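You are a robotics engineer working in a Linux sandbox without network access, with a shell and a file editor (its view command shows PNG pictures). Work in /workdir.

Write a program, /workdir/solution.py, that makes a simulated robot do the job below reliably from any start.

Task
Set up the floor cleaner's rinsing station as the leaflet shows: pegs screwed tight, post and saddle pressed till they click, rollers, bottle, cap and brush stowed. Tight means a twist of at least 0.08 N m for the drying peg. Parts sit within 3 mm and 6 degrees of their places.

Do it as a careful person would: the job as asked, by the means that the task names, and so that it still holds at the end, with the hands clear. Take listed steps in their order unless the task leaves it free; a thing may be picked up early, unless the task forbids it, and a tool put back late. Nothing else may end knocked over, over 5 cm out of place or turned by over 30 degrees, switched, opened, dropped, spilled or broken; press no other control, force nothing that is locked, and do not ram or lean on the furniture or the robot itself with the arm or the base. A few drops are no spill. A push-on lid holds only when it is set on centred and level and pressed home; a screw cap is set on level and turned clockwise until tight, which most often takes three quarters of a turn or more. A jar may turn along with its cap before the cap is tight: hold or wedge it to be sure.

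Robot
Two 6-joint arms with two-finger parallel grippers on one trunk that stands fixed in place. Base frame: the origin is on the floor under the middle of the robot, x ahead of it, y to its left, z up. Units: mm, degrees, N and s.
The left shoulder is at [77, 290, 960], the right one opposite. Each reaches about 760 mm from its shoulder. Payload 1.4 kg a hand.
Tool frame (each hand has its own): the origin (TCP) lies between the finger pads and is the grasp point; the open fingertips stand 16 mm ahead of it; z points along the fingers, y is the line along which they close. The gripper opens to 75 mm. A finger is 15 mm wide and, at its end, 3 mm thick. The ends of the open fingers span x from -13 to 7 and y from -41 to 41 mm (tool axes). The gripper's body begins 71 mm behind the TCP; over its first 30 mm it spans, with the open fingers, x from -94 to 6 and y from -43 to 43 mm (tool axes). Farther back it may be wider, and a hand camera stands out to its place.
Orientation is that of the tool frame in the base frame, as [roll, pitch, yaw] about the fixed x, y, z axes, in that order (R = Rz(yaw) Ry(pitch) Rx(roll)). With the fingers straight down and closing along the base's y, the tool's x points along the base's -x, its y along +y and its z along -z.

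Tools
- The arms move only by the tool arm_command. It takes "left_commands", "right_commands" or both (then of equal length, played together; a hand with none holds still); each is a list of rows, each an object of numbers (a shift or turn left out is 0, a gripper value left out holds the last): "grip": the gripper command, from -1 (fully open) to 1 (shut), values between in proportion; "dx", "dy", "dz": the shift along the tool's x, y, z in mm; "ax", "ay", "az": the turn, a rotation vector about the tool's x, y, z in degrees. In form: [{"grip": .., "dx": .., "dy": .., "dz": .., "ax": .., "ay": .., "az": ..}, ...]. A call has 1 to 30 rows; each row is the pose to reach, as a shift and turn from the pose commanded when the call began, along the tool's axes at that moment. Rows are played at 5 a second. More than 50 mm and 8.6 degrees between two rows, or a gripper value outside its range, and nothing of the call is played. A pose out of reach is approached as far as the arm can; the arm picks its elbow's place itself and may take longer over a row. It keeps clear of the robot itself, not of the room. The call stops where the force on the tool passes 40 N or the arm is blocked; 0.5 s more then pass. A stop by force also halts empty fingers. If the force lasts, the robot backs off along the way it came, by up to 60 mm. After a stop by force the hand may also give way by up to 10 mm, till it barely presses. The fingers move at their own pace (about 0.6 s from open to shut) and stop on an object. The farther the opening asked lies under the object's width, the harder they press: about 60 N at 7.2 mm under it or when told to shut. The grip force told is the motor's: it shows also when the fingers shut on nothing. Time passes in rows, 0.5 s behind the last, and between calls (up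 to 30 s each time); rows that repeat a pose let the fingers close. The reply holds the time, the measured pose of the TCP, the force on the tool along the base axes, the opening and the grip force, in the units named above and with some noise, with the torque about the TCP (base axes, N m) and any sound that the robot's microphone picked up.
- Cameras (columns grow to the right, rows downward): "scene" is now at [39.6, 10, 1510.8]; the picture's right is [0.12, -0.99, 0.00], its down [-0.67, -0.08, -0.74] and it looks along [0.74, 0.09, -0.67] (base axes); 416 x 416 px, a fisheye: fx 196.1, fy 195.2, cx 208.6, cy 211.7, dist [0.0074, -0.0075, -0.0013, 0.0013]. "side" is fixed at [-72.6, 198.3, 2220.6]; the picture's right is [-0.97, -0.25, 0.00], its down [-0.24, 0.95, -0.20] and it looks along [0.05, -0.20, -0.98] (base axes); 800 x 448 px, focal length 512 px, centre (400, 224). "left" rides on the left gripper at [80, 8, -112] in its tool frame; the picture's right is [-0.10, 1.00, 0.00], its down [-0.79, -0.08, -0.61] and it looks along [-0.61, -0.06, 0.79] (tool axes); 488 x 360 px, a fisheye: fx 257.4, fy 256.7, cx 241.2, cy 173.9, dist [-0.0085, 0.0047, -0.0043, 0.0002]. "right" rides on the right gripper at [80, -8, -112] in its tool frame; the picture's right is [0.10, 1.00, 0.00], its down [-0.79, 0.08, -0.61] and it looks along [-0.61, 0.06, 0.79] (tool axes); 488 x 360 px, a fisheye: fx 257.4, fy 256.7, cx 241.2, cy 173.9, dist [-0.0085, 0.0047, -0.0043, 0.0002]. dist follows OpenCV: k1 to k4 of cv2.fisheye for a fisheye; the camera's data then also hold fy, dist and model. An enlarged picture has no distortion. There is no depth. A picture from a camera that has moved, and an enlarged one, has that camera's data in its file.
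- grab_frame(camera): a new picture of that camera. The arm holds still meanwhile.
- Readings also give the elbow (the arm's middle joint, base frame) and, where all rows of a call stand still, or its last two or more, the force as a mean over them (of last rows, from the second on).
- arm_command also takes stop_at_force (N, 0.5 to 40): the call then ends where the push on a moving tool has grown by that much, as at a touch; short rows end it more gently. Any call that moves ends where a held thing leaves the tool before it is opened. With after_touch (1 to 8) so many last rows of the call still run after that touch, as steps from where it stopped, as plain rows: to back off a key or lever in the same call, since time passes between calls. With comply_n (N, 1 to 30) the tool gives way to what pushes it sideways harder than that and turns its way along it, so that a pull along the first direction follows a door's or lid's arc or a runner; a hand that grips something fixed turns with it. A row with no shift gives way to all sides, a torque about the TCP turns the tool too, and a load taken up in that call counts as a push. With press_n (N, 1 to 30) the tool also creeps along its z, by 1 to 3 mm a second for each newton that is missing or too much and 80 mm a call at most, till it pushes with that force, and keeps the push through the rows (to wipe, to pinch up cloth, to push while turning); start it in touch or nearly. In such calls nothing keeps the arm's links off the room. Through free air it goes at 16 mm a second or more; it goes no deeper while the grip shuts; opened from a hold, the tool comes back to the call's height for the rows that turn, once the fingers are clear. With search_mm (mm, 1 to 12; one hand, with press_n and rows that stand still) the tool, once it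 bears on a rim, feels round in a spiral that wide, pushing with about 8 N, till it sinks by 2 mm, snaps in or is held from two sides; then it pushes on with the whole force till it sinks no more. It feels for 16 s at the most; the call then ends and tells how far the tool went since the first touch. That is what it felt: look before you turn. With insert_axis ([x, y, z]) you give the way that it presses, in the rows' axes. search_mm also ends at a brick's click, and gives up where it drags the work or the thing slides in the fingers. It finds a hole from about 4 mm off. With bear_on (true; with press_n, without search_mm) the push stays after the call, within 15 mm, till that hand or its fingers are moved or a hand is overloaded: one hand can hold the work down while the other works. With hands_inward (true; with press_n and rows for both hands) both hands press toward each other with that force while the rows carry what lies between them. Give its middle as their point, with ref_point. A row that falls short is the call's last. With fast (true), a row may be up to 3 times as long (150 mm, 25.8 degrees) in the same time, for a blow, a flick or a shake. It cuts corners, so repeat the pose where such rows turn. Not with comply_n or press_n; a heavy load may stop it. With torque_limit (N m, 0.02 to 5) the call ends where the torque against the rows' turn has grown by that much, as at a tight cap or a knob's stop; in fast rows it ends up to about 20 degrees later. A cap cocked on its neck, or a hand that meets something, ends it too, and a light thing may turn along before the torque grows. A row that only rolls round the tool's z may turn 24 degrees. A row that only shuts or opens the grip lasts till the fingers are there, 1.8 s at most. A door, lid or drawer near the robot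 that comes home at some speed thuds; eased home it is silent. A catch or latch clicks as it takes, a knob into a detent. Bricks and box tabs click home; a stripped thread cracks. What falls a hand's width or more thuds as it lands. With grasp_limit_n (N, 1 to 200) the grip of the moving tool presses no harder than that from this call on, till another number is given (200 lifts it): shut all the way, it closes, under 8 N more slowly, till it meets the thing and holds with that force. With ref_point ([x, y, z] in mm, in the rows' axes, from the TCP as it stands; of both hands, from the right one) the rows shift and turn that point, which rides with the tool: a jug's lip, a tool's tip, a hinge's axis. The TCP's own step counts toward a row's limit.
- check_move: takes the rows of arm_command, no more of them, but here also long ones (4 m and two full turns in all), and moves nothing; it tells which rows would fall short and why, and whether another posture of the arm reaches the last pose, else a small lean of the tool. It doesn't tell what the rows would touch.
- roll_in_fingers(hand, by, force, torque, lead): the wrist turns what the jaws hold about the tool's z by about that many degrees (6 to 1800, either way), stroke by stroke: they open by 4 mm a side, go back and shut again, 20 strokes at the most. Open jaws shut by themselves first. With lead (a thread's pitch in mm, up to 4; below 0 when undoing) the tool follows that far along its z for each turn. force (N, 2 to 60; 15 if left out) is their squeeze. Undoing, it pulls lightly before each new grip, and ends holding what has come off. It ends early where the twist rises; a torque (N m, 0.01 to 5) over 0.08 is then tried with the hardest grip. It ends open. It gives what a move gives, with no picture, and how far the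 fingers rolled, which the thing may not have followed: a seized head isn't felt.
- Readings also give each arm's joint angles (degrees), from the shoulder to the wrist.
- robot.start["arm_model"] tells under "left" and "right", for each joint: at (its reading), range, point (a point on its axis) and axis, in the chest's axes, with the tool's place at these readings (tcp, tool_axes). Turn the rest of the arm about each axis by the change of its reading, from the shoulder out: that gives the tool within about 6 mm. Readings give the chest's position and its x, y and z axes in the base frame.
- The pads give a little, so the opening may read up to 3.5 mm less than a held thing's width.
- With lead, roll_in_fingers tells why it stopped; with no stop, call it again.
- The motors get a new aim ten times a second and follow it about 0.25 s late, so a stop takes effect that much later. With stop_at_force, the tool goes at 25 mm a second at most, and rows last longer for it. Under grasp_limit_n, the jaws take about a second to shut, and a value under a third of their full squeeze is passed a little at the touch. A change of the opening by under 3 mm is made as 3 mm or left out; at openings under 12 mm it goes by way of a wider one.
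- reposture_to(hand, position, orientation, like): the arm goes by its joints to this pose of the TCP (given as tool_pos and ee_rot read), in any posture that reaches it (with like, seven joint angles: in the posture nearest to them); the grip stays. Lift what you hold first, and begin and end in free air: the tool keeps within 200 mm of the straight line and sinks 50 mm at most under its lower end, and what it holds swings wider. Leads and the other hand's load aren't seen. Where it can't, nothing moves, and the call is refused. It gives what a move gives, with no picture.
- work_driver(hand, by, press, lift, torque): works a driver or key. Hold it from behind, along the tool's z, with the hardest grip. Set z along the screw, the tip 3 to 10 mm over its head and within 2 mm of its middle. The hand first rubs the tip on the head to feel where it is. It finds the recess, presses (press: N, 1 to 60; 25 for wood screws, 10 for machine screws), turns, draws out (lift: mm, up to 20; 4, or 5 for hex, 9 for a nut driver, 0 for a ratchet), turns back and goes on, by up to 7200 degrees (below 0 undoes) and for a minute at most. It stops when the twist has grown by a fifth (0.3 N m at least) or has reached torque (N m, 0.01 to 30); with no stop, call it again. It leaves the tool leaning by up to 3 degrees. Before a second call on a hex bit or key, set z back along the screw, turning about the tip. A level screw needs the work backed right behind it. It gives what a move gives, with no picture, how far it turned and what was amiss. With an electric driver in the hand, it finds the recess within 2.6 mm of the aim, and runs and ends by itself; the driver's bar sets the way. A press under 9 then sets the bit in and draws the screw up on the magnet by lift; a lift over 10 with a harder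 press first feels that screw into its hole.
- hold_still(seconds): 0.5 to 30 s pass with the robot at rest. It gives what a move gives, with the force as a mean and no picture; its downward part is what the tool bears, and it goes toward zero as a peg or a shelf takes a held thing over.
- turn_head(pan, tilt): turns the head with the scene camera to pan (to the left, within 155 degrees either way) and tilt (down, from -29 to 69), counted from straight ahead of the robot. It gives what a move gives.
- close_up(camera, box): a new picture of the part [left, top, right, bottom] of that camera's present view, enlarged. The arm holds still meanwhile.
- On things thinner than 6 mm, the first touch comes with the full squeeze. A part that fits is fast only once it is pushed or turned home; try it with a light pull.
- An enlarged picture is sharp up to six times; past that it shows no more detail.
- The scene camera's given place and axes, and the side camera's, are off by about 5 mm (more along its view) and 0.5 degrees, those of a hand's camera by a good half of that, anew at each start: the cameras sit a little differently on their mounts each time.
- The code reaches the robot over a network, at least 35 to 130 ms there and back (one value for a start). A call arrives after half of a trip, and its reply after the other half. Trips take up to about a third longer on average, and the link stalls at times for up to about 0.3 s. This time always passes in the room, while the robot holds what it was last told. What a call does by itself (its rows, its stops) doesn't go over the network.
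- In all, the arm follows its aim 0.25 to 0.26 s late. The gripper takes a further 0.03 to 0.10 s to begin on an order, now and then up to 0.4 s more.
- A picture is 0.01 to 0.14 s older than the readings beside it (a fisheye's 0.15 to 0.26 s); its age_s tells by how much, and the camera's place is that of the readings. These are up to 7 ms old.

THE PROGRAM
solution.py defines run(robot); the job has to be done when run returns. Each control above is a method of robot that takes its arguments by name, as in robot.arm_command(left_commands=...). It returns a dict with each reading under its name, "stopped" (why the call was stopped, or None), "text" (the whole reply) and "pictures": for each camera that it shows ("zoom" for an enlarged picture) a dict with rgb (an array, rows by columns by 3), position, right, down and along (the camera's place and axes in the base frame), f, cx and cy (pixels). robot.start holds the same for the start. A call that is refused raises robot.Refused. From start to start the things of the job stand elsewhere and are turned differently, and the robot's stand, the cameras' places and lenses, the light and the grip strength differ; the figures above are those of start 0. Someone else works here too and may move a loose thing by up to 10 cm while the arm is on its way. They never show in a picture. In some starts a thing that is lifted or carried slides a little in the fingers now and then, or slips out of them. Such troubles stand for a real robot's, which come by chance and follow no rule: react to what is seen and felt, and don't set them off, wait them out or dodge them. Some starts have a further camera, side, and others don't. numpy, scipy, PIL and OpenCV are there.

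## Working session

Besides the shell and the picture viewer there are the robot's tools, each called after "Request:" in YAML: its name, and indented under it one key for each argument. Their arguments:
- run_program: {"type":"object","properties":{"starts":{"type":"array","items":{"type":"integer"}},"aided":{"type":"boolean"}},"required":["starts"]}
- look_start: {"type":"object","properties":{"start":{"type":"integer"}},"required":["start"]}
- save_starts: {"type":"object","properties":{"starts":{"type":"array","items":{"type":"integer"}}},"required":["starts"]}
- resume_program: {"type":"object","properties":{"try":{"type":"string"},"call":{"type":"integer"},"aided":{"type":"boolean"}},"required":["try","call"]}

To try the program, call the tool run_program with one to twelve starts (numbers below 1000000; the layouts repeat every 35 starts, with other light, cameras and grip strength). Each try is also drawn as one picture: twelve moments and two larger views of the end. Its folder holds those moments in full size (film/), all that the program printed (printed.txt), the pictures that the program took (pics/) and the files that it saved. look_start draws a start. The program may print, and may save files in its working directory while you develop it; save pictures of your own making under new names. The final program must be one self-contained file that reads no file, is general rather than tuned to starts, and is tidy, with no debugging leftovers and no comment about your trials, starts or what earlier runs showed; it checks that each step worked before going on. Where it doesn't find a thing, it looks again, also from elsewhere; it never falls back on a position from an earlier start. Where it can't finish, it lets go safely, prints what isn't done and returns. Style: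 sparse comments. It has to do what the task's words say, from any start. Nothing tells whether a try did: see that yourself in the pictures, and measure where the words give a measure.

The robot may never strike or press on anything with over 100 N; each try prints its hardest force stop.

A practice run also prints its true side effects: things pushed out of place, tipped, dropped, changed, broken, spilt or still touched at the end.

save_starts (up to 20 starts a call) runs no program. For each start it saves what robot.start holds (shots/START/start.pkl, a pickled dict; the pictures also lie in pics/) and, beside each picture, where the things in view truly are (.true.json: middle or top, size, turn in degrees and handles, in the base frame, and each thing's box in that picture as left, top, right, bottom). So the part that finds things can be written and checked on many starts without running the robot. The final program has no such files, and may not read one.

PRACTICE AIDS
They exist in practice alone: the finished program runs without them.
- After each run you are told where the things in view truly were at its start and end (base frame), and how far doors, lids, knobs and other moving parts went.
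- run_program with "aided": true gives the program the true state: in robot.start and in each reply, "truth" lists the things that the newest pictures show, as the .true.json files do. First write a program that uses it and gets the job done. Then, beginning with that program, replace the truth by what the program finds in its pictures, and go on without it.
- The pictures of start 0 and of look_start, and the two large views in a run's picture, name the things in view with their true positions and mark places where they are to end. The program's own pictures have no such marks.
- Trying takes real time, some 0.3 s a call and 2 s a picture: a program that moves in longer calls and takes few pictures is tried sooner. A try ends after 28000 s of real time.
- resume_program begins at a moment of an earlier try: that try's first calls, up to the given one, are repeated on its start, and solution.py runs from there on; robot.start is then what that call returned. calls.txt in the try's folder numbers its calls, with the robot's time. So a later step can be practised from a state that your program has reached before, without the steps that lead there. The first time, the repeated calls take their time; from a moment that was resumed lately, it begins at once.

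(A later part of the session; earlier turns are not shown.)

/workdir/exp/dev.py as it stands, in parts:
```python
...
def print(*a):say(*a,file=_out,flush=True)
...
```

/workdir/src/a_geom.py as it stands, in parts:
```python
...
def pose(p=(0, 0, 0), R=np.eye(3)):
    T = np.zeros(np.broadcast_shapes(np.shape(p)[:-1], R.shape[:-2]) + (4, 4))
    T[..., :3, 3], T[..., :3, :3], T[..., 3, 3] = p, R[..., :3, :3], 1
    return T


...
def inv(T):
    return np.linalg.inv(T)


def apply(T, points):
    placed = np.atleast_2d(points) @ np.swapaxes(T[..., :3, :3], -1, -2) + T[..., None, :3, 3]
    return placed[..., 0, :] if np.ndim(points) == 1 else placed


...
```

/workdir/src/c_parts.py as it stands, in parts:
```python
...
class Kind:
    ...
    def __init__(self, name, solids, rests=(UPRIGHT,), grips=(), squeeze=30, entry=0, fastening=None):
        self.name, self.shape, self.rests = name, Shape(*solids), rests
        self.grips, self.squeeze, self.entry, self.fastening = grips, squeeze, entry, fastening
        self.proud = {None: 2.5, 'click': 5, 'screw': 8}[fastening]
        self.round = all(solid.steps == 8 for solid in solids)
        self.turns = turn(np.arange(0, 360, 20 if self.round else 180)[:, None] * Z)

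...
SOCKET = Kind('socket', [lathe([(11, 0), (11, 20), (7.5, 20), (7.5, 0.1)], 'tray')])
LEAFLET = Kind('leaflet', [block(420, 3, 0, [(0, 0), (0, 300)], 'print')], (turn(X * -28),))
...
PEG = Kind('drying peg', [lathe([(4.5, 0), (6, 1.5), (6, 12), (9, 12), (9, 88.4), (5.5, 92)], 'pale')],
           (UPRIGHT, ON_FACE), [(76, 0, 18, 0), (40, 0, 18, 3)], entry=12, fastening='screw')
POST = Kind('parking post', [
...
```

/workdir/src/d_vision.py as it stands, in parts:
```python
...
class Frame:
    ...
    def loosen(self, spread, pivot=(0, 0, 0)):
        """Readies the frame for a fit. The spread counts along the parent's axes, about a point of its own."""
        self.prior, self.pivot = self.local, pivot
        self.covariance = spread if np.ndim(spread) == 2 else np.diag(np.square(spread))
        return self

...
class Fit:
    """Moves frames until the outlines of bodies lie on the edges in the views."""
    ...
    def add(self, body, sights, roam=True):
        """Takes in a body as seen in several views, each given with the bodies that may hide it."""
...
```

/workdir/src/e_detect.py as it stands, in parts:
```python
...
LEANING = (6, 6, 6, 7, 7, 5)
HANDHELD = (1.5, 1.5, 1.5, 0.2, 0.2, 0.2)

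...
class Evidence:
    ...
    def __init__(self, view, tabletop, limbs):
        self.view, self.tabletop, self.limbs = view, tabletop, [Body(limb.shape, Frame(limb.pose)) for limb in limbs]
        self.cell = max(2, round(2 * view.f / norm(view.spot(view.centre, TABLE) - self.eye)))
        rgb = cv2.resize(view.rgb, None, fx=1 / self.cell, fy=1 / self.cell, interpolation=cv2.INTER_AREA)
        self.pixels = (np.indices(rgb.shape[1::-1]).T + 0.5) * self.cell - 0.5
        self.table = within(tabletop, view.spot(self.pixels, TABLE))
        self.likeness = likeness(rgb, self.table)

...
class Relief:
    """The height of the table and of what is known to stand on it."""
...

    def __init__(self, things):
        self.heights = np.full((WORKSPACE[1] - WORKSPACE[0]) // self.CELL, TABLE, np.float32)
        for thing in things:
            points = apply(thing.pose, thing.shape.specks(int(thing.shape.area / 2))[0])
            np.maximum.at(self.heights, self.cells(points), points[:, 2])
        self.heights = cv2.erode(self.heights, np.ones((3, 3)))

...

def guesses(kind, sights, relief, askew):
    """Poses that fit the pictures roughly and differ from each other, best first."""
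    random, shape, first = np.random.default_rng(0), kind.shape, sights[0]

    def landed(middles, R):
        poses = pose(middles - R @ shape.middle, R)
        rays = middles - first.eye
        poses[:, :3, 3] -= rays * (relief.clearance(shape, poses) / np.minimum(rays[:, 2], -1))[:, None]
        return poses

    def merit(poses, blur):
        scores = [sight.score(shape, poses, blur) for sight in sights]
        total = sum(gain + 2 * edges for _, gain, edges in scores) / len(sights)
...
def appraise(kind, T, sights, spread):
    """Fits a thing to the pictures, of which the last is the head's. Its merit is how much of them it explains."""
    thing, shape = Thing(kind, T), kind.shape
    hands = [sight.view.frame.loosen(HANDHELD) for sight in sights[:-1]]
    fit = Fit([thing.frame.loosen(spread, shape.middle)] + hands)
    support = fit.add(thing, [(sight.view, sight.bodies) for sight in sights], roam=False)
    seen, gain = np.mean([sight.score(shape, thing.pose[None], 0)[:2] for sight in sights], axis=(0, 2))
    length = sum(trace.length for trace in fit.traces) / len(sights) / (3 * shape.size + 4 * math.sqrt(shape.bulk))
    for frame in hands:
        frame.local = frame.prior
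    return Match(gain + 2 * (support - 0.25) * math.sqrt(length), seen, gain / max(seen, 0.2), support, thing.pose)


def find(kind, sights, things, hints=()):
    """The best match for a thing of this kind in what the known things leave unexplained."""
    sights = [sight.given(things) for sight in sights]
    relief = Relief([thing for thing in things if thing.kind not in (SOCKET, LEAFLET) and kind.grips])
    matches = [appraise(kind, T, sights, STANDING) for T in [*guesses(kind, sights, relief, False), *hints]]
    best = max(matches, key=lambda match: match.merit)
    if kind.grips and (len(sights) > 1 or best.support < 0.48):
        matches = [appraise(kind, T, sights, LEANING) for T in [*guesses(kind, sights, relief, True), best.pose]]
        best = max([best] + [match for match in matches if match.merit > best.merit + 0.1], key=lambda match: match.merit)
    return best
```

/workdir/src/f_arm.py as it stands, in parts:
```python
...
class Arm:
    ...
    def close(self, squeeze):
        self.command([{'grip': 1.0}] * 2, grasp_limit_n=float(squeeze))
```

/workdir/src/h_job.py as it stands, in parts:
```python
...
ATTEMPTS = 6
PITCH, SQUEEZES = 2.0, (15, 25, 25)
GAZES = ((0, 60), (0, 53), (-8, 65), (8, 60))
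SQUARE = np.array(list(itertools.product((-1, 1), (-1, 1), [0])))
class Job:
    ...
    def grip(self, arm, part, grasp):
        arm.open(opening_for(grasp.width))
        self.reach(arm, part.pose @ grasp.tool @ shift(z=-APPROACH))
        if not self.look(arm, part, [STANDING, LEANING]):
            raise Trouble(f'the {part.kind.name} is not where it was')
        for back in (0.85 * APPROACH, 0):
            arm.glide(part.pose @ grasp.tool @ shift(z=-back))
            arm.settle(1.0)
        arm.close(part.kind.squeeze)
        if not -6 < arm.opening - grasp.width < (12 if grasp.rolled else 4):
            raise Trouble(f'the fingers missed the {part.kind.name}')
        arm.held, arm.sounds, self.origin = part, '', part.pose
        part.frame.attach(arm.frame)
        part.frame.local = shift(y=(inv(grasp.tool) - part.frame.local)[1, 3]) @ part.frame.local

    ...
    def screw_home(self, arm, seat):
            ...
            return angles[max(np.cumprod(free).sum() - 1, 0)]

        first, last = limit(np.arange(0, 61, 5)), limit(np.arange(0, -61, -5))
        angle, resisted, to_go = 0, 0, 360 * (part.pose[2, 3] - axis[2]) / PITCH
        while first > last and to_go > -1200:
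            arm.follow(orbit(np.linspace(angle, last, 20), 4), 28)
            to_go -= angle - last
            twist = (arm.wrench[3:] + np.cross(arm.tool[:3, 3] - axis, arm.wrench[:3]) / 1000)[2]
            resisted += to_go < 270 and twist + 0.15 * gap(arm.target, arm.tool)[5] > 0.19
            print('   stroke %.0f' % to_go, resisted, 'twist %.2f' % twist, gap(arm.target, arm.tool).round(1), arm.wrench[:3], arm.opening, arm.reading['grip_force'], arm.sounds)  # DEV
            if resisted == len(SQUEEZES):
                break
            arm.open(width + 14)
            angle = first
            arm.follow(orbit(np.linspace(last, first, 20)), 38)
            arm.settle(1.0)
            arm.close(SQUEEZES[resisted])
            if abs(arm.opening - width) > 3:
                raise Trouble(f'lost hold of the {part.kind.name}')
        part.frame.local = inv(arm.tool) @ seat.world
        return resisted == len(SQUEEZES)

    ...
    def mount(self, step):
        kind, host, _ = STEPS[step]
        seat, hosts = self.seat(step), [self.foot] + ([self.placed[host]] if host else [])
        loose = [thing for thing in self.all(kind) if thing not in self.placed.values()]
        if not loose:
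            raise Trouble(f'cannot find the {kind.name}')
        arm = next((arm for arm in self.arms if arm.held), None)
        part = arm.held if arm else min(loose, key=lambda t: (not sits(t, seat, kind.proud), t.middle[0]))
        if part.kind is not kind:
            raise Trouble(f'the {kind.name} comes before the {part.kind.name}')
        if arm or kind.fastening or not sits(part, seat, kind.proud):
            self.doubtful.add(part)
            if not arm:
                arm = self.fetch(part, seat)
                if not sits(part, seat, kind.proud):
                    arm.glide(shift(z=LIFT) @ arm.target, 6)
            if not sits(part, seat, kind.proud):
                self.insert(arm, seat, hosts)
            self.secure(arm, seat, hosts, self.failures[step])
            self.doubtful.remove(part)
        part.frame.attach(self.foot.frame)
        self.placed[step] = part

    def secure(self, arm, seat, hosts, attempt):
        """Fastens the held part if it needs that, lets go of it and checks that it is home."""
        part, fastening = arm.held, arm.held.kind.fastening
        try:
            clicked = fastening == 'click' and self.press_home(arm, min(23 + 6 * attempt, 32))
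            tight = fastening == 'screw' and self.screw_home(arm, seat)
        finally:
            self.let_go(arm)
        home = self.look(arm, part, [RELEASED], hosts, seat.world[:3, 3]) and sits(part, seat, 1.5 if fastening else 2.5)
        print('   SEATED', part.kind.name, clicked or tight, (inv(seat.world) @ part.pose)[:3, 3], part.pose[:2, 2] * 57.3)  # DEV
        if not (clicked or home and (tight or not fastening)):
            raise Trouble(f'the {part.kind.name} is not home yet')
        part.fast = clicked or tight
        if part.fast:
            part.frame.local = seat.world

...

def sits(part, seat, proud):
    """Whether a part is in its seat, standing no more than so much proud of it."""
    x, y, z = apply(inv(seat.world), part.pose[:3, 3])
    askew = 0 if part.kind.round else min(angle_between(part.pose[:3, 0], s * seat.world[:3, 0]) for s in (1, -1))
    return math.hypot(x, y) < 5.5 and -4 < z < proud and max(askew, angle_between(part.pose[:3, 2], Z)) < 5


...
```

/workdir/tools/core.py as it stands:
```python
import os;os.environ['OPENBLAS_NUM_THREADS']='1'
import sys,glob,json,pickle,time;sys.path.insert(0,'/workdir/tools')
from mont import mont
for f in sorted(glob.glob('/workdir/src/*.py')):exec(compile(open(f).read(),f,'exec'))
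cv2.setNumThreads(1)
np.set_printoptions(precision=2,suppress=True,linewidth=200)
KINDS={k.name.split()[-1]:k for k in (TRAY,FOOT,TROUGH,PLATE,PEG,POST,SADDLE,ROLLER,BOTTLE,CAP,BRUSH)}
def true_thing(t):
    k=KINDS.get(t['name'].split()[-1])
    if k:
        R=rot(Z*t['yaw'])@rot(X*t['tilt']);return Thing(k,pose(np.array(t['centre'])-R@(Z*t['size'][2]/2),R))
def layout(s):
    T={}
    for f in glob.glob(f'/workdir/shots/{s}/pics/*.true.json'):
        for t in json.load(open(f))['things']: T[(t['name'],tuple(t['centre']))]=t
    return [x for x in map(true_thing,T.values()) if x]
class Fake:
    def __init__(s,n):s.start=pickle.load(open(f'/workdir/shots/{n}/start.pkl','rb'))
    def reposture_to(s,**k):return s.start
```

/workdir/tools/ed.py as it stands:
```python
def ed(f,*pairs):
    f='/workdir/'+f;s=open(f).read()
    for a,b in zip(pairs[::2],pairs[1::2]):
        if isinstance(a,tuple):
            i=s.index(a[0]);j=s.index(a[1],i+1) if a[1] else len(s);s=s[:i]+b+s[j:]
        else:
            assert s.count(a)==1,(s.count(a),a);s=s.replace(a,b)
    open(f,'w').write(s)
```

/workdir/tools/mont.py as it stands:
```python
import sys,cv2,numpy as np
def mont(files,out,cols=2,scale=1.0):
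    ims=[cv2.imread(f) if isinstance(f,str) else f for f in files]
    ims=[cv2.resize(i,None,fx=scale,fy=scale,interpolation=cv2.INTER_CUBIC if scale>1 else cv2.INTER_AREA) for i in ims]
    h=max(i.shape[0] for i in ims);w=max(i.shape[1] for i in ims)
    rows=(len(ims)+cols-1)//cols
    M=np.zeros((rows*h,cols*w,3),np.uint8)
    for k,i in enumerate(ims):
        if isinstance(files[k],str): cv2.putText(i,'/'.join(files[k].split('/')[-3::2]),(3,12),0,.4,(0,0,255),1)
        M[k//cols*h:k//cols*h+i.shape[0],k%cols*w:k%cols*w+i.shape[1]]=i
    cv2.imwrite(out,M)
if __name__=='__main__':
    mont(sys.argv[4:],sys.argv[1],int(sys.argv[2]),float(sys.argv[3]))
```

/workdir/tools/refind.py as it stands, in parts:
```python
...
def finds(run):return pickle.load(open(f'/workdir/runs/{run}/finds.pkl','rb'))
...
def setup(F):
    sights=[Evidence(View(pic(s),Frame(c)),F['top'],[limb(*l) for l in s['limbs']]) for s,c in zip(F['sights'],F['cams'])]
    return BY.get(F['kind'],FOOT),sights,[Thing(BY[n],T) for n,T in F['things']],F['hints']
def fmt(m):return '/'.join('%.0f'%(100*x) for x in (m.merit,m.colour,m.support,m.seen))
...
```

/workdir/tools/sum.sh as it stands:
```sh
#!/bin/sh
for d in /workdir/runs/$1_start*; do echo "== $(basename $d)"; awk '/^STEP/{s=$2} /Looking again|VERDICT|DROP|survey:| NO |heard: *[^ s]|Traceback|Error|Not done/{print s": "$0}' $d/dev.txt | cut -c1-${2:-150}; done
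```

View /workdir/v/a.png

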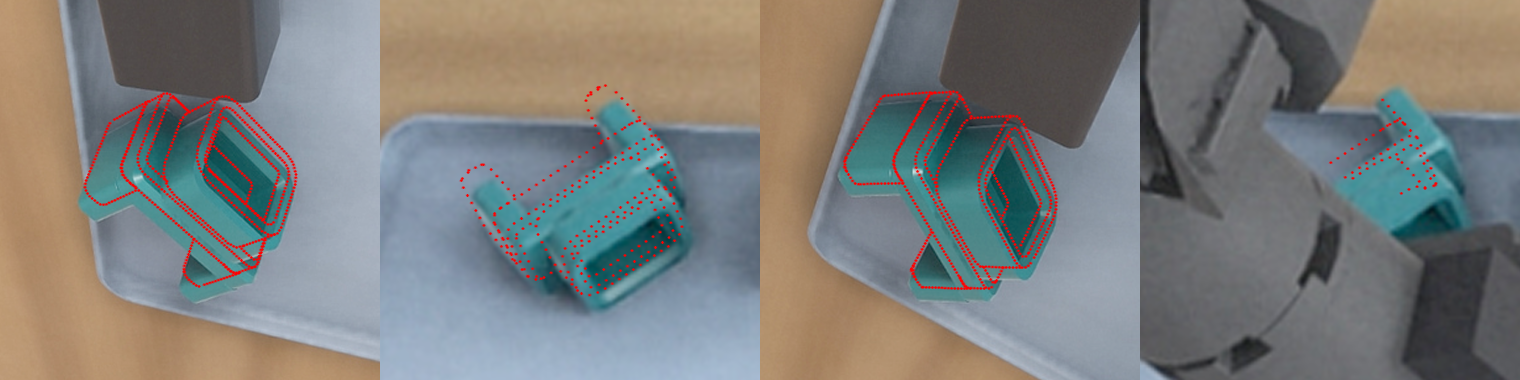

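```bash
cd /workdir && cat > /tmp/e.py <<'E'
from ed import ed
ed('src/e_detect.py',
"    def __init__(self, things):\n        self.heights","    def __init__(self, things, shrink=1):\n        self.heights",
"cv2.erode(self.heights, np.ones((3, 3)))","cv2.erode(cv2.dilate(self.heights, np.ones((3, 3))), np.ones((shrink, shrink)))",
"def guesses(kind, sights, relief, askew):","def guesses(kind, sights, things, askew):",
"kind.shape, sights[0]\n","kind.shape, sights[0]\n    relief = Relief([thing for thing in things if thing.kind not in (SOCKET, LEAFLET) and kind.grips], 1 if askew else 5)\n",
("    relief = Relief([thing for thing in things if thing.kind not in (SOCKET, LEAFLET) and kind.grips])\n","    matches"),"",
"sights, relief, False","sights, things, False","sights, relief, True","sights, things, True",
"for sight in sights], roam=False)","for sight in sights], roam=ROAM and bool(hands))",
"HANDHELD =","ROAM=False\nHANDHELD =")
E
./py /tmp/e.py; cat > /tmp/t.py <<'E'
from refind import *
import core
from multiprocessing import Pool
def one(a):
    run,k,F=a;out=f'{run[9:]} {k} {F["kind"][-6:]:6}'
    for roam,hh,reg in ((0,1.5,0),(1,2.5,0),(0,1.5,1),(1,1.5,1)):
        core.ROAM=roam;core.HANDHELD=(hh,)*3+(hh/7.5,)*3;t0=time.time()
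        kind,sights,things,hints=setup(F);v=sights[0].view;c=v.frame.local
        if reg:
            fit=Fit([v.frame.loosen((3,3,3,.5,.5,.5))])
            for t in things:
                if t.kind not in (SOCKET,LEAFLET):fit.add(t,[(v,sights[0].limbs+things)])
        m=find(kind,sights,things,hints);out+=f'  {fmt(m)[:-3]} {time.time()-t0:.0f}s'
    p=m.pose[:3,3]
    return out+' moved %s'%(apply(v.frame.local@inv(c),p)-p).round()
A=[(r,k,F) for r in('015_start12','015_start10') for k,F in enumerate(finds(r)) if len(F['sights'])==2 and k<41]
for o in Pool(2).map(one,A,1):print(o)
E
time ./py /tmp/t.py
```

```text
12 26 roller  123/41/71/ 7s  129/41/75/ 3s  124/42/71/ 3s  125/42/72/ 3s moved [-8.  5.  4.]
12 27 brush   58/23/50/ 4s  73/27/60/ 3s  68/27/54/ 3s  68/27/54/ 3s moved [-2.  7.  1.]
12 28 ng cap  136/47/72/ 4s  140/49/73/ 3s  140/49/73/ 3s  140/50/73/ 3s moved [2. 6. 0.]
12 29 ng peg  90/42/60/ 3s  92/42/62/ 3s  90/42/60/ 2s  92/42/62/ 3s moved [ 3.  3. -1.]
12 30 bottle  111/36/70/ 4s  111/36/70/ 3s  112/37/70/ 3s  112/37/70/ 3s moved [ 2.  4. -2.]
12 31 roller  117/35/71/ 3s  119/37/71/ 3s  121/38/71/ 3s  121/38/71/ 3s moved [-3.  3. -2.]
12 32 ng peg  81/43/53/ 4s  95/43/63/ 3s  94/43/63/ 3s  94/42/63/ 3s moved [ 4.  5. -2.]
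12 33 g post  124/49/66/ 5s  129/49/68/ 4s  129/49/69/ 4s  127/49/67/ 4s moved [-0. -1. -5.]
12 34  plate  142/68/68/ 3s  144/68/69/ 2s  144/69/69/ 2s  144/68/69/ 2s moved [-1. -4. -4.]
12 35 trough  120/59/53/ 4s  120/58/53/ 3s  117/58/51/ 3s  116/58/51/ 3s moved [-0. -2. -2.]
12 36 saddle  97/35/49/ 7s  142/44/63/ 6s  141/44/63/ 6s  143/44/64/ 5s moved [-5. -2. -6.]
12 38  plate  146/65/68/ 3s  147/65/68/ 2s  148/65/69/ 3s  149/66/69/ 3s moved [-1. -1.  0.]
12 40 saddle  73/38/51 7s  103/42/63 6s  104/42/63 6s  104/42/64 6s moved [-1. -5. -6.]
10 26 brush   57/26/47/ 2s  71/32/54/ 3s  74/31/56/ 3s  75/31/56/ 3s moved [-5.  7. -2.]
10 27 roller  103/41/64 6s  117/42/71 3s  116/38/71 3s  116/38/72 3s moved [-8.  6. -1.]
10 28 ng peg  103/50/63/ 2s  106/50/66/ 2s  105/49/66/ 3s  105/49/66/ 3s moved [-2.  5. -2.]
10 29 roller  109/42/63/ 3s  130/46/72/ 3s  111/42/64/ 3s  121/45/68/ 3s moved [-5.  1.  4.]
10 30 ng cap  128/51/65/ 4s  136/53/69/ 3s  135/53/68/ 3s  136/53/69/ 4s moved [-3.  7.  3.]
10 31 bottle  93/31/62/ 3s  107/32/70/ 3s  105/30/69/ 3s  104/30/69/ 3s moved [-4.  3. -1.]
10 32 ng peg  88/39/62/ 2s  94/38/68/ 3s  87/35/65/ 3s  89/36/65/ 3s moved [-2.  5. -7.]
10 33 g post  112/34/67/ 5s  119/33/71/ 5s  116/34/70/ 5s  116/34/70/ 5s moved [-5.  1.  2.]
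10 34 trough  120/52/54/ 3s  121/52/55/ 3s  123/52/56/ 3s  122/52/55/ 4s moved [ 1. -2. -3.]
10 35  plate  132/56/68/ 2s  133/56/69/ 2s  135/57/69/ 2s  134/57/69/ 2s moved [-4. -1.  1.]
10 36 saddle  109/44/52 5s  117/44/56 5s  116/44/55 5s  116/45/55 6s moved [-5. -1. -1.]
10 38 ng peg  93/36/69 3s  95/36/70 3s  83/32/64 3s  95/36/70 3s moved [ 1.  0. -0.]
10 40 ng peg  85/34/64 3s  94/34/71 3s  88/36/65 3s  97/36/72 3s moved [ 1.  0. -0.]
real	3m3.454s
user	5m51.814s
sys	0m3.239s
```

```bash
cd /workdir && cat > /tmp/e.py <<'E'
from ed import ed
ed('src/e_detect.py',"roam=ROAM and bool(hands)","roam=bool(hands)",("ROAM=False","\n\n"),"HANDHELD = (3, 3, 3, 0.4, 0.4, 0.4)")
ed('src/c_parts.py',"{None: 2.5, 'click'","{None: np.clip(entry / 4, 3, 9), 'click'",
"(40, 0, 18, 3)], entry=12","(40, 0, 18, 3)], squeeze=40, entry=12")
ed('src/h_job.py',"PITCH, SQUEEZES = 2.0, (15, 25, 25)\n","PITCH, FIRM_STROKES = 2.0, 3\n",
"[5] > 0.19","[5] > 0.29",
"            if resisted == len(SQUEEZES):","            if resisted == FIRM_STROKES:",
"arm.close(SQUEEZES[resisted])","arm.close(part.kind.squeeze)",
"return resisted == len(SQUEEZES)","return resisted == FIRM_STROKES",
"if arm or kind.fastening or not sits(part, seat, kind.proud):","if arm or kind.fastening or not sits(part, seat):",
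"sits(part, seat, 1.5 if fastening else 2.5)","sits(part, seat)",
"def sits(part, seat, proud):","def sits(part, seat, proud=2.5):")
E
./py /tmp/e.py; tools/build.sh exp/dev.py exp/t2.py
```

```text
(no output)
```

Request:
run_program:
  starts: [45,46,47,13,14,15,16,17,18,19]
  aided: true

```text
start 45: the program ran to its end; ended at 1330 s after 890 calls; force stops 0; side effects: none; picture: runs/016_start45/film.png
truly, at the start (base frame, mm): station foot middle [408.0, -88.0, 765.0], turned 4.0 degrees; rinsing trough middle [308.0, 268.0, 765.0], turned -87.0 degrees; scrubbing plate middle [400.0, 273.0, 770.0], turned -87.0 degrees; long roller middle [653.0, -336.0, 809.0], turned -24.0 degrees; long roller middle [467.0, -402.0, 813.0], turned 6.0 degrees; small floor wash bottle middle [470.0, -297.0, 803.0], turned -34.0 degrees; measuring cap middle [397.0, -330.0, 755.0], turned 179.0 degrees; cleaning brush middle [404.0, -415.0, 811.0], turned -90.0 degrees; parking post middle [513.0, 254.0, 759.0], turned -173.0 degrees; parking saddle middle [559.0, 326.0, 760.0], turned 97.0 degrees; drying peg middle [297.0, -275.0, 790.0], turned -90.0 degrees; drying peg middle [297.0, -341.0, 790.0], turned -90.0 degrees; parts tray middle [402.0, -365.0, 752.0], turned -90.0 degrees; parts tray middle [426.0, 275.0, 746.0], turned -87.0 degrees
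truly, at the end (base frame, mm): station foot middle [407.0, -88.0, 765.0], turned 4.0 degrees; rinsing trough middle [413.0, -155.0, 779.0], turned -176.0 degrees; scrubbing plate middle [414.0, -156.0, 788.0], turned -176.0 degrees; long roller middle [495.0, -17.0, 842.0], turned 12.0 degrees; long roller middle [312.0, -30.0, 842.0], turned 75.0 degrees; small floor wash bottle middle [362.0, -88.0, 817.0], turned -135.0 degrees; measuring cap middle [363.0, -88.0, 870.0], turned -140.0 degrees; cleaning brush middle [454.0, -82.0, 825.0], turned -50.0 degrees; parking post middle [402.0, -20.0, 821.0], turned 5.0 degrees; parking saddle middle [402.0, -20.0, 893.0], turned 5.0 degrees; drying peg middle [494.0, -17.0, 806.0], turned -35.0 degrees; drying peg middle [311.0, -31.0, 806.0], turned -42.0 degrees; parts tray middle [402.0, -365.0, 752.0], turned -90.0 degrees

start 46: the program ran to its end; ended at 1398 s after 937 calls; force stops 0; side effects: none; picture: runs/016_start46/film.png
truly, at the start (base frame, mm): station foot middle [449.0, 54.0, 765.0], turned -84.0 degrees; rinsing trough middle [344.0, 393.0, 765.0], turned -93.0 degrees; scrubbing plate middle [435.0, 387.0, 770.0], turned -93.0 degrees; long roller middle [547.0, -208.0, 813.0], turned -22.0 degrees; long roller middle [509.0, -307.0, 813.0], turned 152.0 degrees; small floor wash bottle middle [454.0, -209.0, 803.0], turned -95.0 degrees; measuring cap middle [385.0, -281.0, 755.0], turned 164.0 degrees; cleaning brush middle [444.0, -321.0, 811.0], turned -95.0 degrees; parking post middle [571.0, 311.0, 759.0], turned -163.0 degrees; parking saddle middle [581.0, 405.0, 760.0], turned 56.0 degrees; drying peg middle [349.0, -172.0, 790.0], turned -95.0 degrees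; drying peg middle [344.0, -238.0, 790.0], turned -95.0 degrees; parts tray middle [446.0, -271.0, 752.0], turned -95.0 degrees; parts tray middle [461.0, 385.0, 746.0], turned -93.0 degrees
truly, at the end (base frame, mm): station foot middle [450.0, 54.0, 765.0], turned -84.0 degrees; rinsing trough middle [382.0, 47.0, 779.0], turned 96.0 degrees; scrubbing plate middle [383.0, 47.0, 788.0], turned -84.0 degrees; long roller middle [524.0, -31.0, 842.0], turned -9.0 degrees; long roller middle [505.0, 152.0, 842.0], turned 146.0 degrees; small floor wash bottle middle [447.0, 100.0, 817.0], turned -86.0 degrees; measuring cap middle [448.0, 102.0, 870.0], turned -148.0 degrees; cleaning brush middle [457.0, 9.0, 825.0], turned -57.0 degrees; parking post middle [517.0, 61.0, 821.0], turned 96.0 degrees; parking saddle middle [517.0, 61.0, 893.0], turned 96.0 degrees; drying peg middle [523.0, -31.0, 806.0], turned -78.0 degrees; drying peg middle [504.0, 152.0, 806.0], turned -48.0 degrees; parts tray middle [461.0, 385.0, 746.0], turned -93.0 degrees

start 47: the program ran to its end; ended at 1105 s after 686 calls; force stops 0; side effects: none; picture: runs/016_start47/film.png
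truly, at the start (base frame, mm): station foot middle [287.0, -98.0, 765.0], turned 102.0 degrees; rinsing trough middle [259.0, 221.0, 765.0], turned -92.0 degrees; scrubbing plate middle [351.0, 217.0, 770.0], turned -92.0 degrees; long roller middle [452.0, -347.0, 813.0], turned -121.0 degrees; long roller middle [462.0, -494.0, 813.0], turned 0.0 degrees; small floor wash bottle middle [336.0, -352.0, 803.0], turned 172.0 degrees; measuring cap middle [323.0, -450.0, 755.0], turned 19.0 degrees; cleaning brush middle [374.0, -471.0, 811.0], turned -87.0 degrees; parking post middle [504.0, 149.0, 759.0], turned 4.0 degrees; parking saddle middle [504.0, 271.0, 760.0], turned 132.0 degrees; drying peg middle [260.0, -336.0, 790.0], turned -87.0 degrees; drying peg middle [264.0, -402.0, 790.0], turned -87.0 degrees; parts tray middle [370.0, -421.0, 752.0], turned -87.0 degrees; parts tray middle [377.0, 215.0, 746.0], turned -92.0 degrees; leaflet middle [689.0, -67.0, 873.0], turned -93.0 degrees
truly, at the end (base frame, mm): station foot middle [287.0, -99.0, 765.0], turned 102.0 degrees; rinsing trough middle [354.0, -85.0, 779.0], turned -78.0 degrees; scrubbing plate middle [355.0, -86.0, 788.0], turned -78.0 degrees; long roller middle [452.0, -347.0, 813.0], turned -121.0 degrees; long roller middle [462.0, -494.0, 813.0], turned 0.0 degrees; small floor wash bottle middle [336.0, -352.0, 803.0], turned 172.0 degrees; measuring cap middle [323.0, -450.0, 755.0], turned 19.0 degrees; cleaning brush middle [374.0, -471.0, 811.0], turned -87.0 degrees; parking post middle [268.0, -102.0, 802.0], turned 101.0 degrees; parking saddle middle [504.0, 271.0, 760.0], turned 132.0 degrees; drying peg middle [243.0, -202.0, 806.0], turned -61.0 degrees; drying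 peg middle [206.0, -21.0, 806.0], turned -1.0 degrees; parts tray middle [370.0, -421.0, 752.0], turned -87.0 degrees; parts tray middle [377.0, 215.0, 746.0], turned -92.0 degrees

start 13: the program ran to its end; ended at 1403 s after 900 calls; force stops 0; side effects: none; picture: runs/016_start13/film.png
truly, at the start (base frame, mm): station foot middle [449.0, 35.0, 765.0], turned -85.0 degrees; rinsing trough middle [370.0, 363.0, 765.0], turned -89.0 degrees; scrubbing plate middle [505.0, 372.0, 770.0], turned -111.0 degrees; long roller middle [634.0, -188.0, 813.0], turned 6.0 degrees; long roller middle [577.0, -333.0, 813.0], turned -139.0 degrees; small floor wash bottle middle [498.0, -273.0, 803.0], turned 80.0 degrees; measuring cap middle [407.0, -299.0, 755.0], turned 45.0 degrees; cleaning brush middle [513.0, -326.0, 811.0], turned -93.0 degrees; parking post middle [610.0, 439.0, 759.0], turned 157.0 degrees; parking saddle middle [622.0, 349.0, 760.0], turned 83.0 degrees; drying peg middle [413.0, -181.0, 790.0], turned -93.0 degrees; drying peg middle [410.0, -247.0, 790.0], turned -93.0 degrees; parts tray middle [488.0, 365.0, 746.0], turned -89.0 degrees; parts tray middle [513.0, -276.0, 752.0], turned -93.0 degrees
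truly, at the end (base frame, mm): station foot middle [447.0, 36.0, 765.0], turned -85.0 degrees; rinsing trough middle [379.0, 30.0, 779.0], turned 95.0 degrees; scrubbing plate middle [379.0, 30.0, 788.0], turned 95.0 degrees; long roller middle [519.0, -50.0, 842.0], turned 37.0 degrees; long roller middle [502.0, 134.0, 842.0], turned -132.0 degrees; small floor wash bottle middle [445.0, 83.0, 817.0], turned 121.0 degrees; measuring cap middle [445.0, 84.0, 870.0], turned 74.0 degrees; cleaning brush middle [453.0, -10.0, 825.0], turned -61.0 degrees; parking post middle [514.0, 42.0, 821.0], turned 95.0 degrees; parking saddle middle [514.0, 42.0, 893.0], turned 96.0 degrees; drying peg middle [519.0, -50.0, 806.0], turned -81.0 degrees; drying peg middle [502.0, 133.0, 806.0], turned -36.0 degrees; parts tray middle [490.0, 365.0, 746.0], turned -89.0 degrees
truly, parts that move: brown carton left bottom flap turns from 90 (shut) to 0 (open) degrees: 0 at the start, 0 to 0 on the way, 0 at the end

start 14: the program ran to its end; ended at 1451 s after 956 calls; force stops 0; side effects: none; picture: runs/016_start14/film.png
truly, at the start (base frame, mm): station foot middle [425.0, -54.0, 765.0], turned -101.0 degrees; rinsing trough middle [359.0, 259.0, 765.0], turned -87.0 degrees; scrubbing plate middle [451.0, 264.0, 770.0], turned -87.0 degrees; long roller middle [542.0, -322.0, 813.0], turned -33.0 degrees; long roller middle [552.0, -427.0, 813.0], turned 124.0 degrees; small floor wash bottle middle [450.0, -352.0, 803.0], turned -145.0 degrees; measuring cap middle [308.0, -410.0, 755.0], turned -180.0 degrees; cleaning brush middle [446.0, -433.0, 811.0], turned -93.0 degrees; parking post middle [618.0, 206.0, 759.0], turned 5.0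 degrees; parking saddle middle [606.0, 309.0, 760.0], turned -19.0 degrees; drying peg middle [346.0, -288.0, 790.0], turned -93.0 degrees; drying peg middle [343.0, -354.0, 790.0], turned -93.0 degrees; parts tray middle [446.0, -383.0, 752.0], turned -93.0 degrees; parts tray middle [477.0, 266.0, 746.0], turned -87.0 degrees; leaflet middle [754.0, -151.0, 873.0], turned -91.0 degrees
truly, at the end (base frame, mm): station foot middle [425.0, -54.0, 765.0], turned -100.0 degrees; rinsing trough middle [359.0, -42.0, 779.0], turned -101.0 degrees; scrubbing plate middle [360.0, -42.0, 788.0], turned -101.0 degrees; long roller middle [506.0, 24.0, 842.0], turned 37.0 degrees; long roller middle [472.0, -156.0, 842.0], turned 164.0 degrees; small floor wash bottle middle [436.0, -9.0, 817.0], turned -138.0 degrees; measuring cap middle [308.0, -410.0, 755.0], turned -180.0 degrees; cleaning brush middle [446.0, -433.0, 811.0], turned -93.0 degrees; parking post middle [492.0, -67.0, 821.0], turned 79.0 degrees; parking saddle middle [492.0, -67.0, 893.0], turned 80.0 degrees; drying peg middle [471.0, -156.0, 806.0], turned -80.0 degrees; drying peg middle [505.0, 25.0, 806.0], turned -43.0 degrees

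start 15: the program ran to its end; ended at 565 s after 373 calls; force stops 0; side effects: none; picture: runs/016_start15/film.png
truly, at the start (base frame, mm): station foot middle [368.0, -57.0, 765.0], turned -88.0 degrees; rinsing trough middle [241.0, 283.0, 765.0], turned -93.0 degrees; scrubbing plate middle [333.0, 278.0, 770.0], turned -93.0 degrees; long roller middle [457.0, -338.0, 813.0], turned 150.0 degrees; long roller middle [420.0, -432.0, 813.0], turned 172.0 degrees; small floor wash bottle middle [316.0, -323.0, 803.0], turned -163.0 degrees; measuring cap middle [229.0, -436.0, 755.0], turned 119.0 degrees; cleaning brush middle [347.0, -423.0, 811.0], turned -98.0 degrees; parking post middle [481.0, 305.0, 759.0], turned -20.0 degrees; parking saddle middle [432.0, 328.0, 767.0], turned -93.0 degrees; drying peg middle [260.0, -270.0, 790.0], turned -98.0 degrees; drying peg middle [251.0, -335.0, 790.0], turned -98.0 degrees; parts tray middle [359.0, 276.0, 746.0], turned -93.0 degrees; parts tray middle [351.0, -374.0, 752.0], turned -98.0 degrees
truly, at the end (base frame, mm): station foot middle [368.0, -57.0, 765.0], turned -88.0 degrees; rinsing trough middle [301.0, -60.0, 779.0], turned -88.0 degrees; scrubbing plate middle [301.0, -60.0, 788.0], turned -88.0 degrees; long roller middle [457.0, -338.0, 813.0], turned 150.0 degrees; long roller middle [420.0, -432.0, 813.0], turned 172.0 degrees; small floor wash bottle middle [316.0, -323.0, 803.0], turned -163.0 degrees; measuring cap middle [229.0, -436.0, 755.0], turned 119.0 degrees; cleaning brush middle [347.0, -423.0, 811.0], turned -98.0 degrees; parking post middle [481.0, 305.0, 759.0], turned -20.0 degrees; parking saddle middle [432.0, 328.0, 767.0], turned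 -93.0 degrees; drying peg middle [260.0, -270.0, 790.0], turned -98.0 degrees; drying peg middle [251.0, -335.0, 790.0], turned -98.0 degrees; parts tray middle [359.0, 276.0, 746.0], turned -93.0 degrees

start 16: the program ran to its end; ended at 394 s after 254 calls; force stops 0; side effects: none; picture: runs/016_start16/film.png
truly, at the start (base frame, mm): station foot middle [365.0, -86.0, 765.0], turned -83.0 degrees; rinsing trough middle [224.0, 236.0, 765.0], turned -92.0 degrees; scrubbing plate middle [316.0, 233.0, 770.0], turned -92.0 degrees; long roller middle [441.0, -406.0, 813.0], turned -110.0 degrees; long roller middle [465.0, -482.0, 813.0], turned -91.0 degrees; small floor wash bottle middle [342.0, -398.0, 803.0], turned 67.0 degrees; measuring cap middle [213.0, -472.0, 755.0], turned -123.0 degrees; cleaning brush middle [359.0, -475.0, 811.0], turned -91.0 degrees; parking post middle [435.0, 161.0, 759.0], turned -74.0 degrees; parking saddle middle [459.0, 265.0, 760.0], turned -73.0 degrees; drying peg middle [255.0, -333.0, 790.0], turned -91.0 degrees; drying peg middle [254.0, -399.0, 790.0], turned -91.0 degrees; parts tray middle [358.0, -425.0, 752.0], turned -91.0 degrees; parts tray middle [342.0, 232.0, 746.0], turned -92.0 degrees
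truly, at the end (base frame, mm): station foot middle [365.0, -86.0, 765.0], turned -83.0 degrees; rinsing trough middle [224.0, 236.0, 765.0], turned -92.0 degrees; scrubbing plate middle [316.0, 233.0, 770.0], turned -92.0 degrees; long roller middle [441.0, -406.0, 813.0], turned -110.0 degrees; long roller middle [465.0, -482.0, 813.0], turned -91.0 degrees; small floor wash bottle middle [342.0, -398.0, 803.0], turned 67.0 degrees; measuring cap middle [213.0, -472.0, 755.0], turned -123.0 degrees; cleaning brush middle [359.0, -475.0, 811.0], turned -91.0 degrees; parking post middle [435.0, 161.0, 759.0], turned -74.0 degrees; parking saddle middle [459.0, 265.0, 760.0], turned -73.0 degrees; drying peg middle [255.0, -333.0, 790.0], turned -91.0 degrees; drying peg middle [254.0, -399.0, 790.0], turned -91.0 degrees; parts tray middle [358.0, -425.0, 752.0], turned -91.0 degrees

start 17: the program ran to its end; ended at 1464 s after 931 calls; force stops 0; side effects: none; picture: runs/016_start17/film.png
truly, at the start (base frame, mm): station foot middle [442.0, 29.0, 765.0], turned 2.0 degrees; rinsing trough middle [351.0, 344.0, 765.0], turned -91.0 degrees; scrubbing plate middle [443.0, 342.0, 770.0], turned -91.0 degrees; long roller middle [591.0, -137.0, 809.0], turned 104.0 degrees; long roller middle [508.0, -291.0, 813.0], turned 112.0 degrees; small floor wash bottle middle [413.0, -255.0, 803.0], turned -20.0 degrees; measuring cap middle [353.0, -375.0, 755.0], turned 33.0 degrees; cleaning brush middle [457.0, -373.0, 811.0], turned -87.0 degrees; parking post middle [553.0, 337.0, 759.0], turned 151.0 degrees; parking saddle middle [607.0, 303.0, 760.0], turned 87.0 degrees; drying peg middle [344.0, -238.0, 790.0], turned -87.0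 degrees; drying peg middle [347.0, -304.0, 790.0], turned -87.0 degrees; parts tray middle [453.0, -323.0, 752.0], turned -87.0 degrees; parts tray middle [469.0, 342.0, 746.0], turned -91.0 degrees
truly, at the end (base frame, mm): station foot middle [428.0, 18.0, 765.0], turned -3.0 degrees; rinsing trough middle [425.0, -50.0, 779.0], turned 177.0 degrees; scrubbing plate middle [425.0, -49.0, 788.0], turned 177.0 degrees; long roller middle [524.0, 76.0, 842.0], turned 101.0 degrees; long roller middle [340.0, 86.0, 842.0], turned 163.0 degrees; small floor wash bottle middle [383.0, 22.0, 817.0], turned -96.0 degrees; measuring cap middle [382.0, 23.0, 870.0], turned 102.0 degrees; cleaning brush middle [474.0, 18.0, 825.0], turned -47.0 degrees; parking post middle [431.0, 85.0, 821.0], turned -3.0 degrees; parking saddle middle [431.0, 85.0, 893.0], turned -2.0 degrees; drying peg middle [339.0, 86.0, 806.0], turned -34.0 degrees; drying peg middle [523.0, 77.0, 806.0], turned -100.0 degrees; parts tray middle [469.0, 342.0, 746.0], turned -91.0 degrees; parts tray middle [452.0, -323.0, 752.0], turned -87.0 degrees

start 18: the program ran to its end; ended at 1263 s after 823 calls; force stops 0; side effects: none; picture: runs/016_start18/film.png
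truly, at the start (base frame, mm): station foot middle [377.0, -42.0, 765.0], turned -83.0 degrees; rinsing trough middle [276.0, 281.0, 765.0], turned -86.0 degrees; scrubbing plate middle [367.0, 288.0, 770.0], turned -86.0 degrees; long roller middle [559.0, -182.0, 809.0], turned -174.0 degrees; long roller middle [501.0, -427.0, 813.0], turned 50.0 degrees; small floor wash bottle middle [413.0, -359.0, 803.0], turned 52.0 degrees; measuring cap middle [345.0, -424.0, 755.0], turned -96.0 degrees; cleaning brush middle [397.0, -433.0, 811.0], turned -92.0 degrees; parking post middle [482.0, 241.0, 807.0], turned -86.0 degrees; parking saddle middle [469.0, 326.0, 760.0], turned 53.0 degrees; drying peg middle [295.0, -289.0, 790.0], turned -92.0 degrees; drying peg middle [293.0, -354.0, 790.0], turned -92.0 degrees; parts tray middle [397.0, -383.0, 752.0], turned -92.0 degrees; parts tray middle [393.0, 290.0, 746.0], turned -86.0 degrees
truly, at the end (base frame, mm): station foot middle [378.0, -42.0, 765.0], turned -83.0 degrees; rinsing trough middle [311.0, -50.0, 779.0], turned -83.0 degrees; scrubbing plate middle [310.0, -51.0, 788.0], turned -83.0 degrees; long roller middle [453.0, -126.0, 842.0], turned -147.0 degrees; long roller middle [431.0, 57.0, 842.0], turned 74.0 degrees; small floor wash bottle middle [375.0, 4.0, 817.0], turned 93.0 degrees; measuring cap middle [376.0, 3.0, 870.0], turned 176.0 degrees; cleaning brush middle [385.0, -87.0, 825.0], turned -29.0 degrees; parking post middle [445.0, -34.0, 821.0], turned -84.0 degrees; parking saddle middle [445.0, -34.0, 893.0], turned 96.0 degrees; drying peg middle [452.0, -126.0, 806.0], turned -70.0 degrees; drying peg middle [430.0, 57.0, 806.0], turned -51.0 degrees; parts tray middle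 [397.0, -383.0, 752.0], turned -92.0 degrees; parts tray middle [393.0, 290.0, 746.0], turned -86.0 degrees

start 19: the program ran to its end; ended at 1379 s after 851 calls; force stops 0; side effects: none; picture: runs/016_start19/film.png
truly, at the start (base frame, mm): station foot middle [377.0, 100.0, 765.0], turned -86.0 degrees; rinsing trough middle [233.0, 455.0, 765.0], turned -99.0 degrees; scrubbing plate middle [324.0, 441.0, 770.0], turned -99.0 degrees; long roller middle [513.0, -160.0, 813.0], turned -70.0 degrees; long roller middle [434.0, -283.0, 813.0], turned 121.0 degrees; small floor wash bottle middle [363.0, -218.0, 803.0], turned -109.0 degrees; measuring cap middle [293.0, -292.0, 755.0], turned 98.0 degrees; cleaning brush middle [366.0, -271.0, 811.0], turned -97.0 degrees; parking post middle [451.0, 374.0, 759.0], turned 140.0 degrees; parking saddle middle [445.0, 445.0, 760.0], turned 164.0 degrees; drying peg middle [277.0, -119.0, 790.0], turned -97.0 degrees; drying peg middle [269.0, -185.0, 790.0], turned -97.0 degrees; parts tray middle [370.0, -222.0, 752.0], turned -97.0 degrees; parts tray middle [349.0, 436.0, 746.0], turned -99.0 degrees; leaflet middle [677.0, 96.0, 873.0], turned -87.0 degrees
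truly, at the end (base frame, mm): station foot middle [376.0, 101.0, 765.0], turned -85.0 degrees; rinsing trough middle [309.0, 95.0, 779.0], turned 95.0 degrees; scrubbing plate middle [309.0, 96.0, 788.0], turned 94.0 degrees; long roller middle [448.0, 14.0, 842.0], turned -55.0 degrees; long roller middle [434.0, 198.0, 842.0], turned -140.0 degrees; small floor wash bottle middle [375.0, 146.0, 817.0], turned -36.0 degrees; measuring cap middle [293.0, -292.0, 755.0], turned 98.0 degrees; cleaning brush middle [366.0, -271.0, 811.0], turned -97.0 degrees; parking post middle [444.0, 107.0, 821.0], turned 95.0 degrees; parking saddle middle [444.0, 107.0, 893.0], turned 95.0 degrees; drying peg middle [448.0, 15.0, 806.0], turned -80.0 degrees; drying peg middle [432.0, 198.0, 806.0], turned -32.0 degrees; parts tray middle [349.0, 436.0, 746.0], turned -99.0 degrees
```

```bash
cd /workdir; tools/sum.sh 016
```

```text
== 016_start13
2:  look18 [141] t239 l plate NO plH13 plS16 d [0.0, 0.0, 0.0, 0.0, 0.0, 0.0] arm [0.5, -0.4, 0.3] 0.2 host [] cpu0.1
2: Looking again: the scrubbing plate is not where it was
11: VERDICT 0.3/0 0.3/0 0.8/0 0.2/0 0.7/0 0.9/0 1.2/0 0.6/0 1.1/0 2.2/0 0.3/0 t1402 cpu154
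== 016_start14
1: Looking again: the rinsing trough does not go in
10: Looking again: the fingers missed the measuring cap
10: Looking again: the fingers missed the measuring cap
10: Looking again: the fingers missed the measuring cap
10: Looking again: the fingers missed the measuring cap
10: Looking again: the fingers missed the measuring cap
10: Looking again: the fingers missed the measuring cap
10: Not done: measuring cap, brush
10: VERDICT 1.0/0 2.0/0 1.1/0 1.1/0 1.2/0 1.3/0 2.5/0 0.6/0 1.2/0 435.8/0 334.7/0 t1451 cpu176
== 016_start15
3: Looking again: the fingers missed the drying peg
3: Looking again: the fingers missed the drying peg
3: Looking again: the fingers missed the drying peg
3: Looking again: the fingers missed the drying peg
3: Looking again: the fingers missed the drying peg
3: Looking again: the fingers missed the drying peg
3: Not done: drying peg, drying peg, parking post, parking saddle, roller, roller, bottle, measuring cap, brush
3: VERDICT 1.1/0 1.1/0 350.8/0 214.8/0 367.7/90 402.7/0 377.3/0 194.6/0 316.7/0 461.6/0 321.3/0 t565 cpu121
== 016_start16
1: Looking again: the fingers missed the rinsing trough
1: Looking again: the fingers missed the rinsing trough
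1: Looking again: the fingers missed the rinsing trough
1: Looking again: the fingers missed the rinsing trough
1: Looking again: the fingers missed the rinsing trough
1: Looking again: the fingers missed the rinsing trough
1: Not done: rinsing trough, scrubbing plate, drying peg, drying peg, parking post, parking saddle, roller, roller, bottle, measuring cap, brush
1: VERDICT 338.7/0 328.3/0 382.6/0 247.2/0 246.6/90 368.4/90 420.7/0 238.2/0 358.7/0 470.7/0 344.1/0 t394 cpu125
== 016_start17
4: Looking again: the right arm was stopped: stopped in row 18 (right hand): the held thing left the tool; the commanded pose is now the measured one
4:   survey: GONE foo -25/2/18/100 [444.  31. 765.] err 21
11: VERDICT 0.6/0 1.1/0 0.9/0 0.2/0 1.1/0 1.2/0 1.0/0 1.4/0 1.1/0 1.2/0 0.4/0 t1463 cpu163
== 016_start18
11: VERDICT 0.6/0 0.9/0 0.3/0 0.9/0 0.6/0 0.8/0 0.9/0 0.7/0 0.8/0 2.1/0 0.7/0 t1262 cpu147
== 016_start19
10: Looking again: the fingers missed the measuring cap
10: Looking again: the fingers missed the measuring cap
10: Looking again: the fingers missed the measuring cap
10: Looking again: the fingers missed the measuring cap
10: Looking again: the fingers missed the measuring cap
10: Looking again: the fingers missed the measuring cap
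10: Not done: measuring cap, brush
10: VERDICT 0.7/0 1.2/0 0.3/0 0.2/0 0.3/0 0.6/0 2.3/0 1.1/0 1.5/0 460.7/0 327.0/0 t1379 cpu168
== 016_start45
1: Looking again: the right arm was stopped: stopped in row 5 (right hand): the held thing left the tool; the commanded pose is now the measured one
2:   survey: GONE pla 39/36/34/81 [ 411. -155.  789.] err 3
3:   survey: GONE tro 24/8/35/52 [ 409. -153.  779.] err 4
4:   survey: GONE tro 22/5/34/50 [ 410. -153.  778.] err 4
11: VERDICT 1.5/0 2.3/0 0.5/0 0.8/0 0.3/0 0.6/0 1.5/0 1.1/0 1.7/0 2.6/0 1.5/0 t1329 cpu173
== 016_start46
2: Looking again: the left arm was stopped: stopped in row 7 (left hand): the held thing left the tool; the commanded pose is now the measured one
11: VERDICT 0.4/0 0.6/0 0.2/0 0.3/0 0.6/0 0.8/0 1.1/0 0.9/0 0.5/0 2.4/0 0.6/0 t1398 cpu154
== 016_start47
2: Looking again: the scrubbing plate does not go in
5:  look43 [521] t906 l post* NO poH73 poS69 d [0.0, 0.0, 0.0, 0.0, 0.0, 0.0] arm [0.3, -0.4, -0.1] 0.1 host [0.0] cpu0.3
5:  look44 [525] t909 l post* NO poH72 poS71 d [0.0, 0.0, 0.0, 0.0, 0.0, 0.0] arm [0.0, 0.0, 0.0] 0.0 host [0.0] cpu0.3
5: Looking again: the parking post does not go in
5: Looking again: the parking post does not go in
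5: Looking again: the parking post lies awkwardly in the fingers
5: Looking again: the parking post lies awkwardly in the fingers
5: Looking again: the parking post lies awkwardly in the fingers
5: Looking again: the parking post lies awkwardly in the fingers
5: Not done: parking post, parking saddle, roller, roller, bottle, measuring cap, brush
5: VERDICT 0.5/0 1.9/0 0.6/0 1.5/0 362.5/90 495.5/90 255.4/0 408.8/0 212.2/0 327.4/0 428.3/0 t1105 cpu133
```

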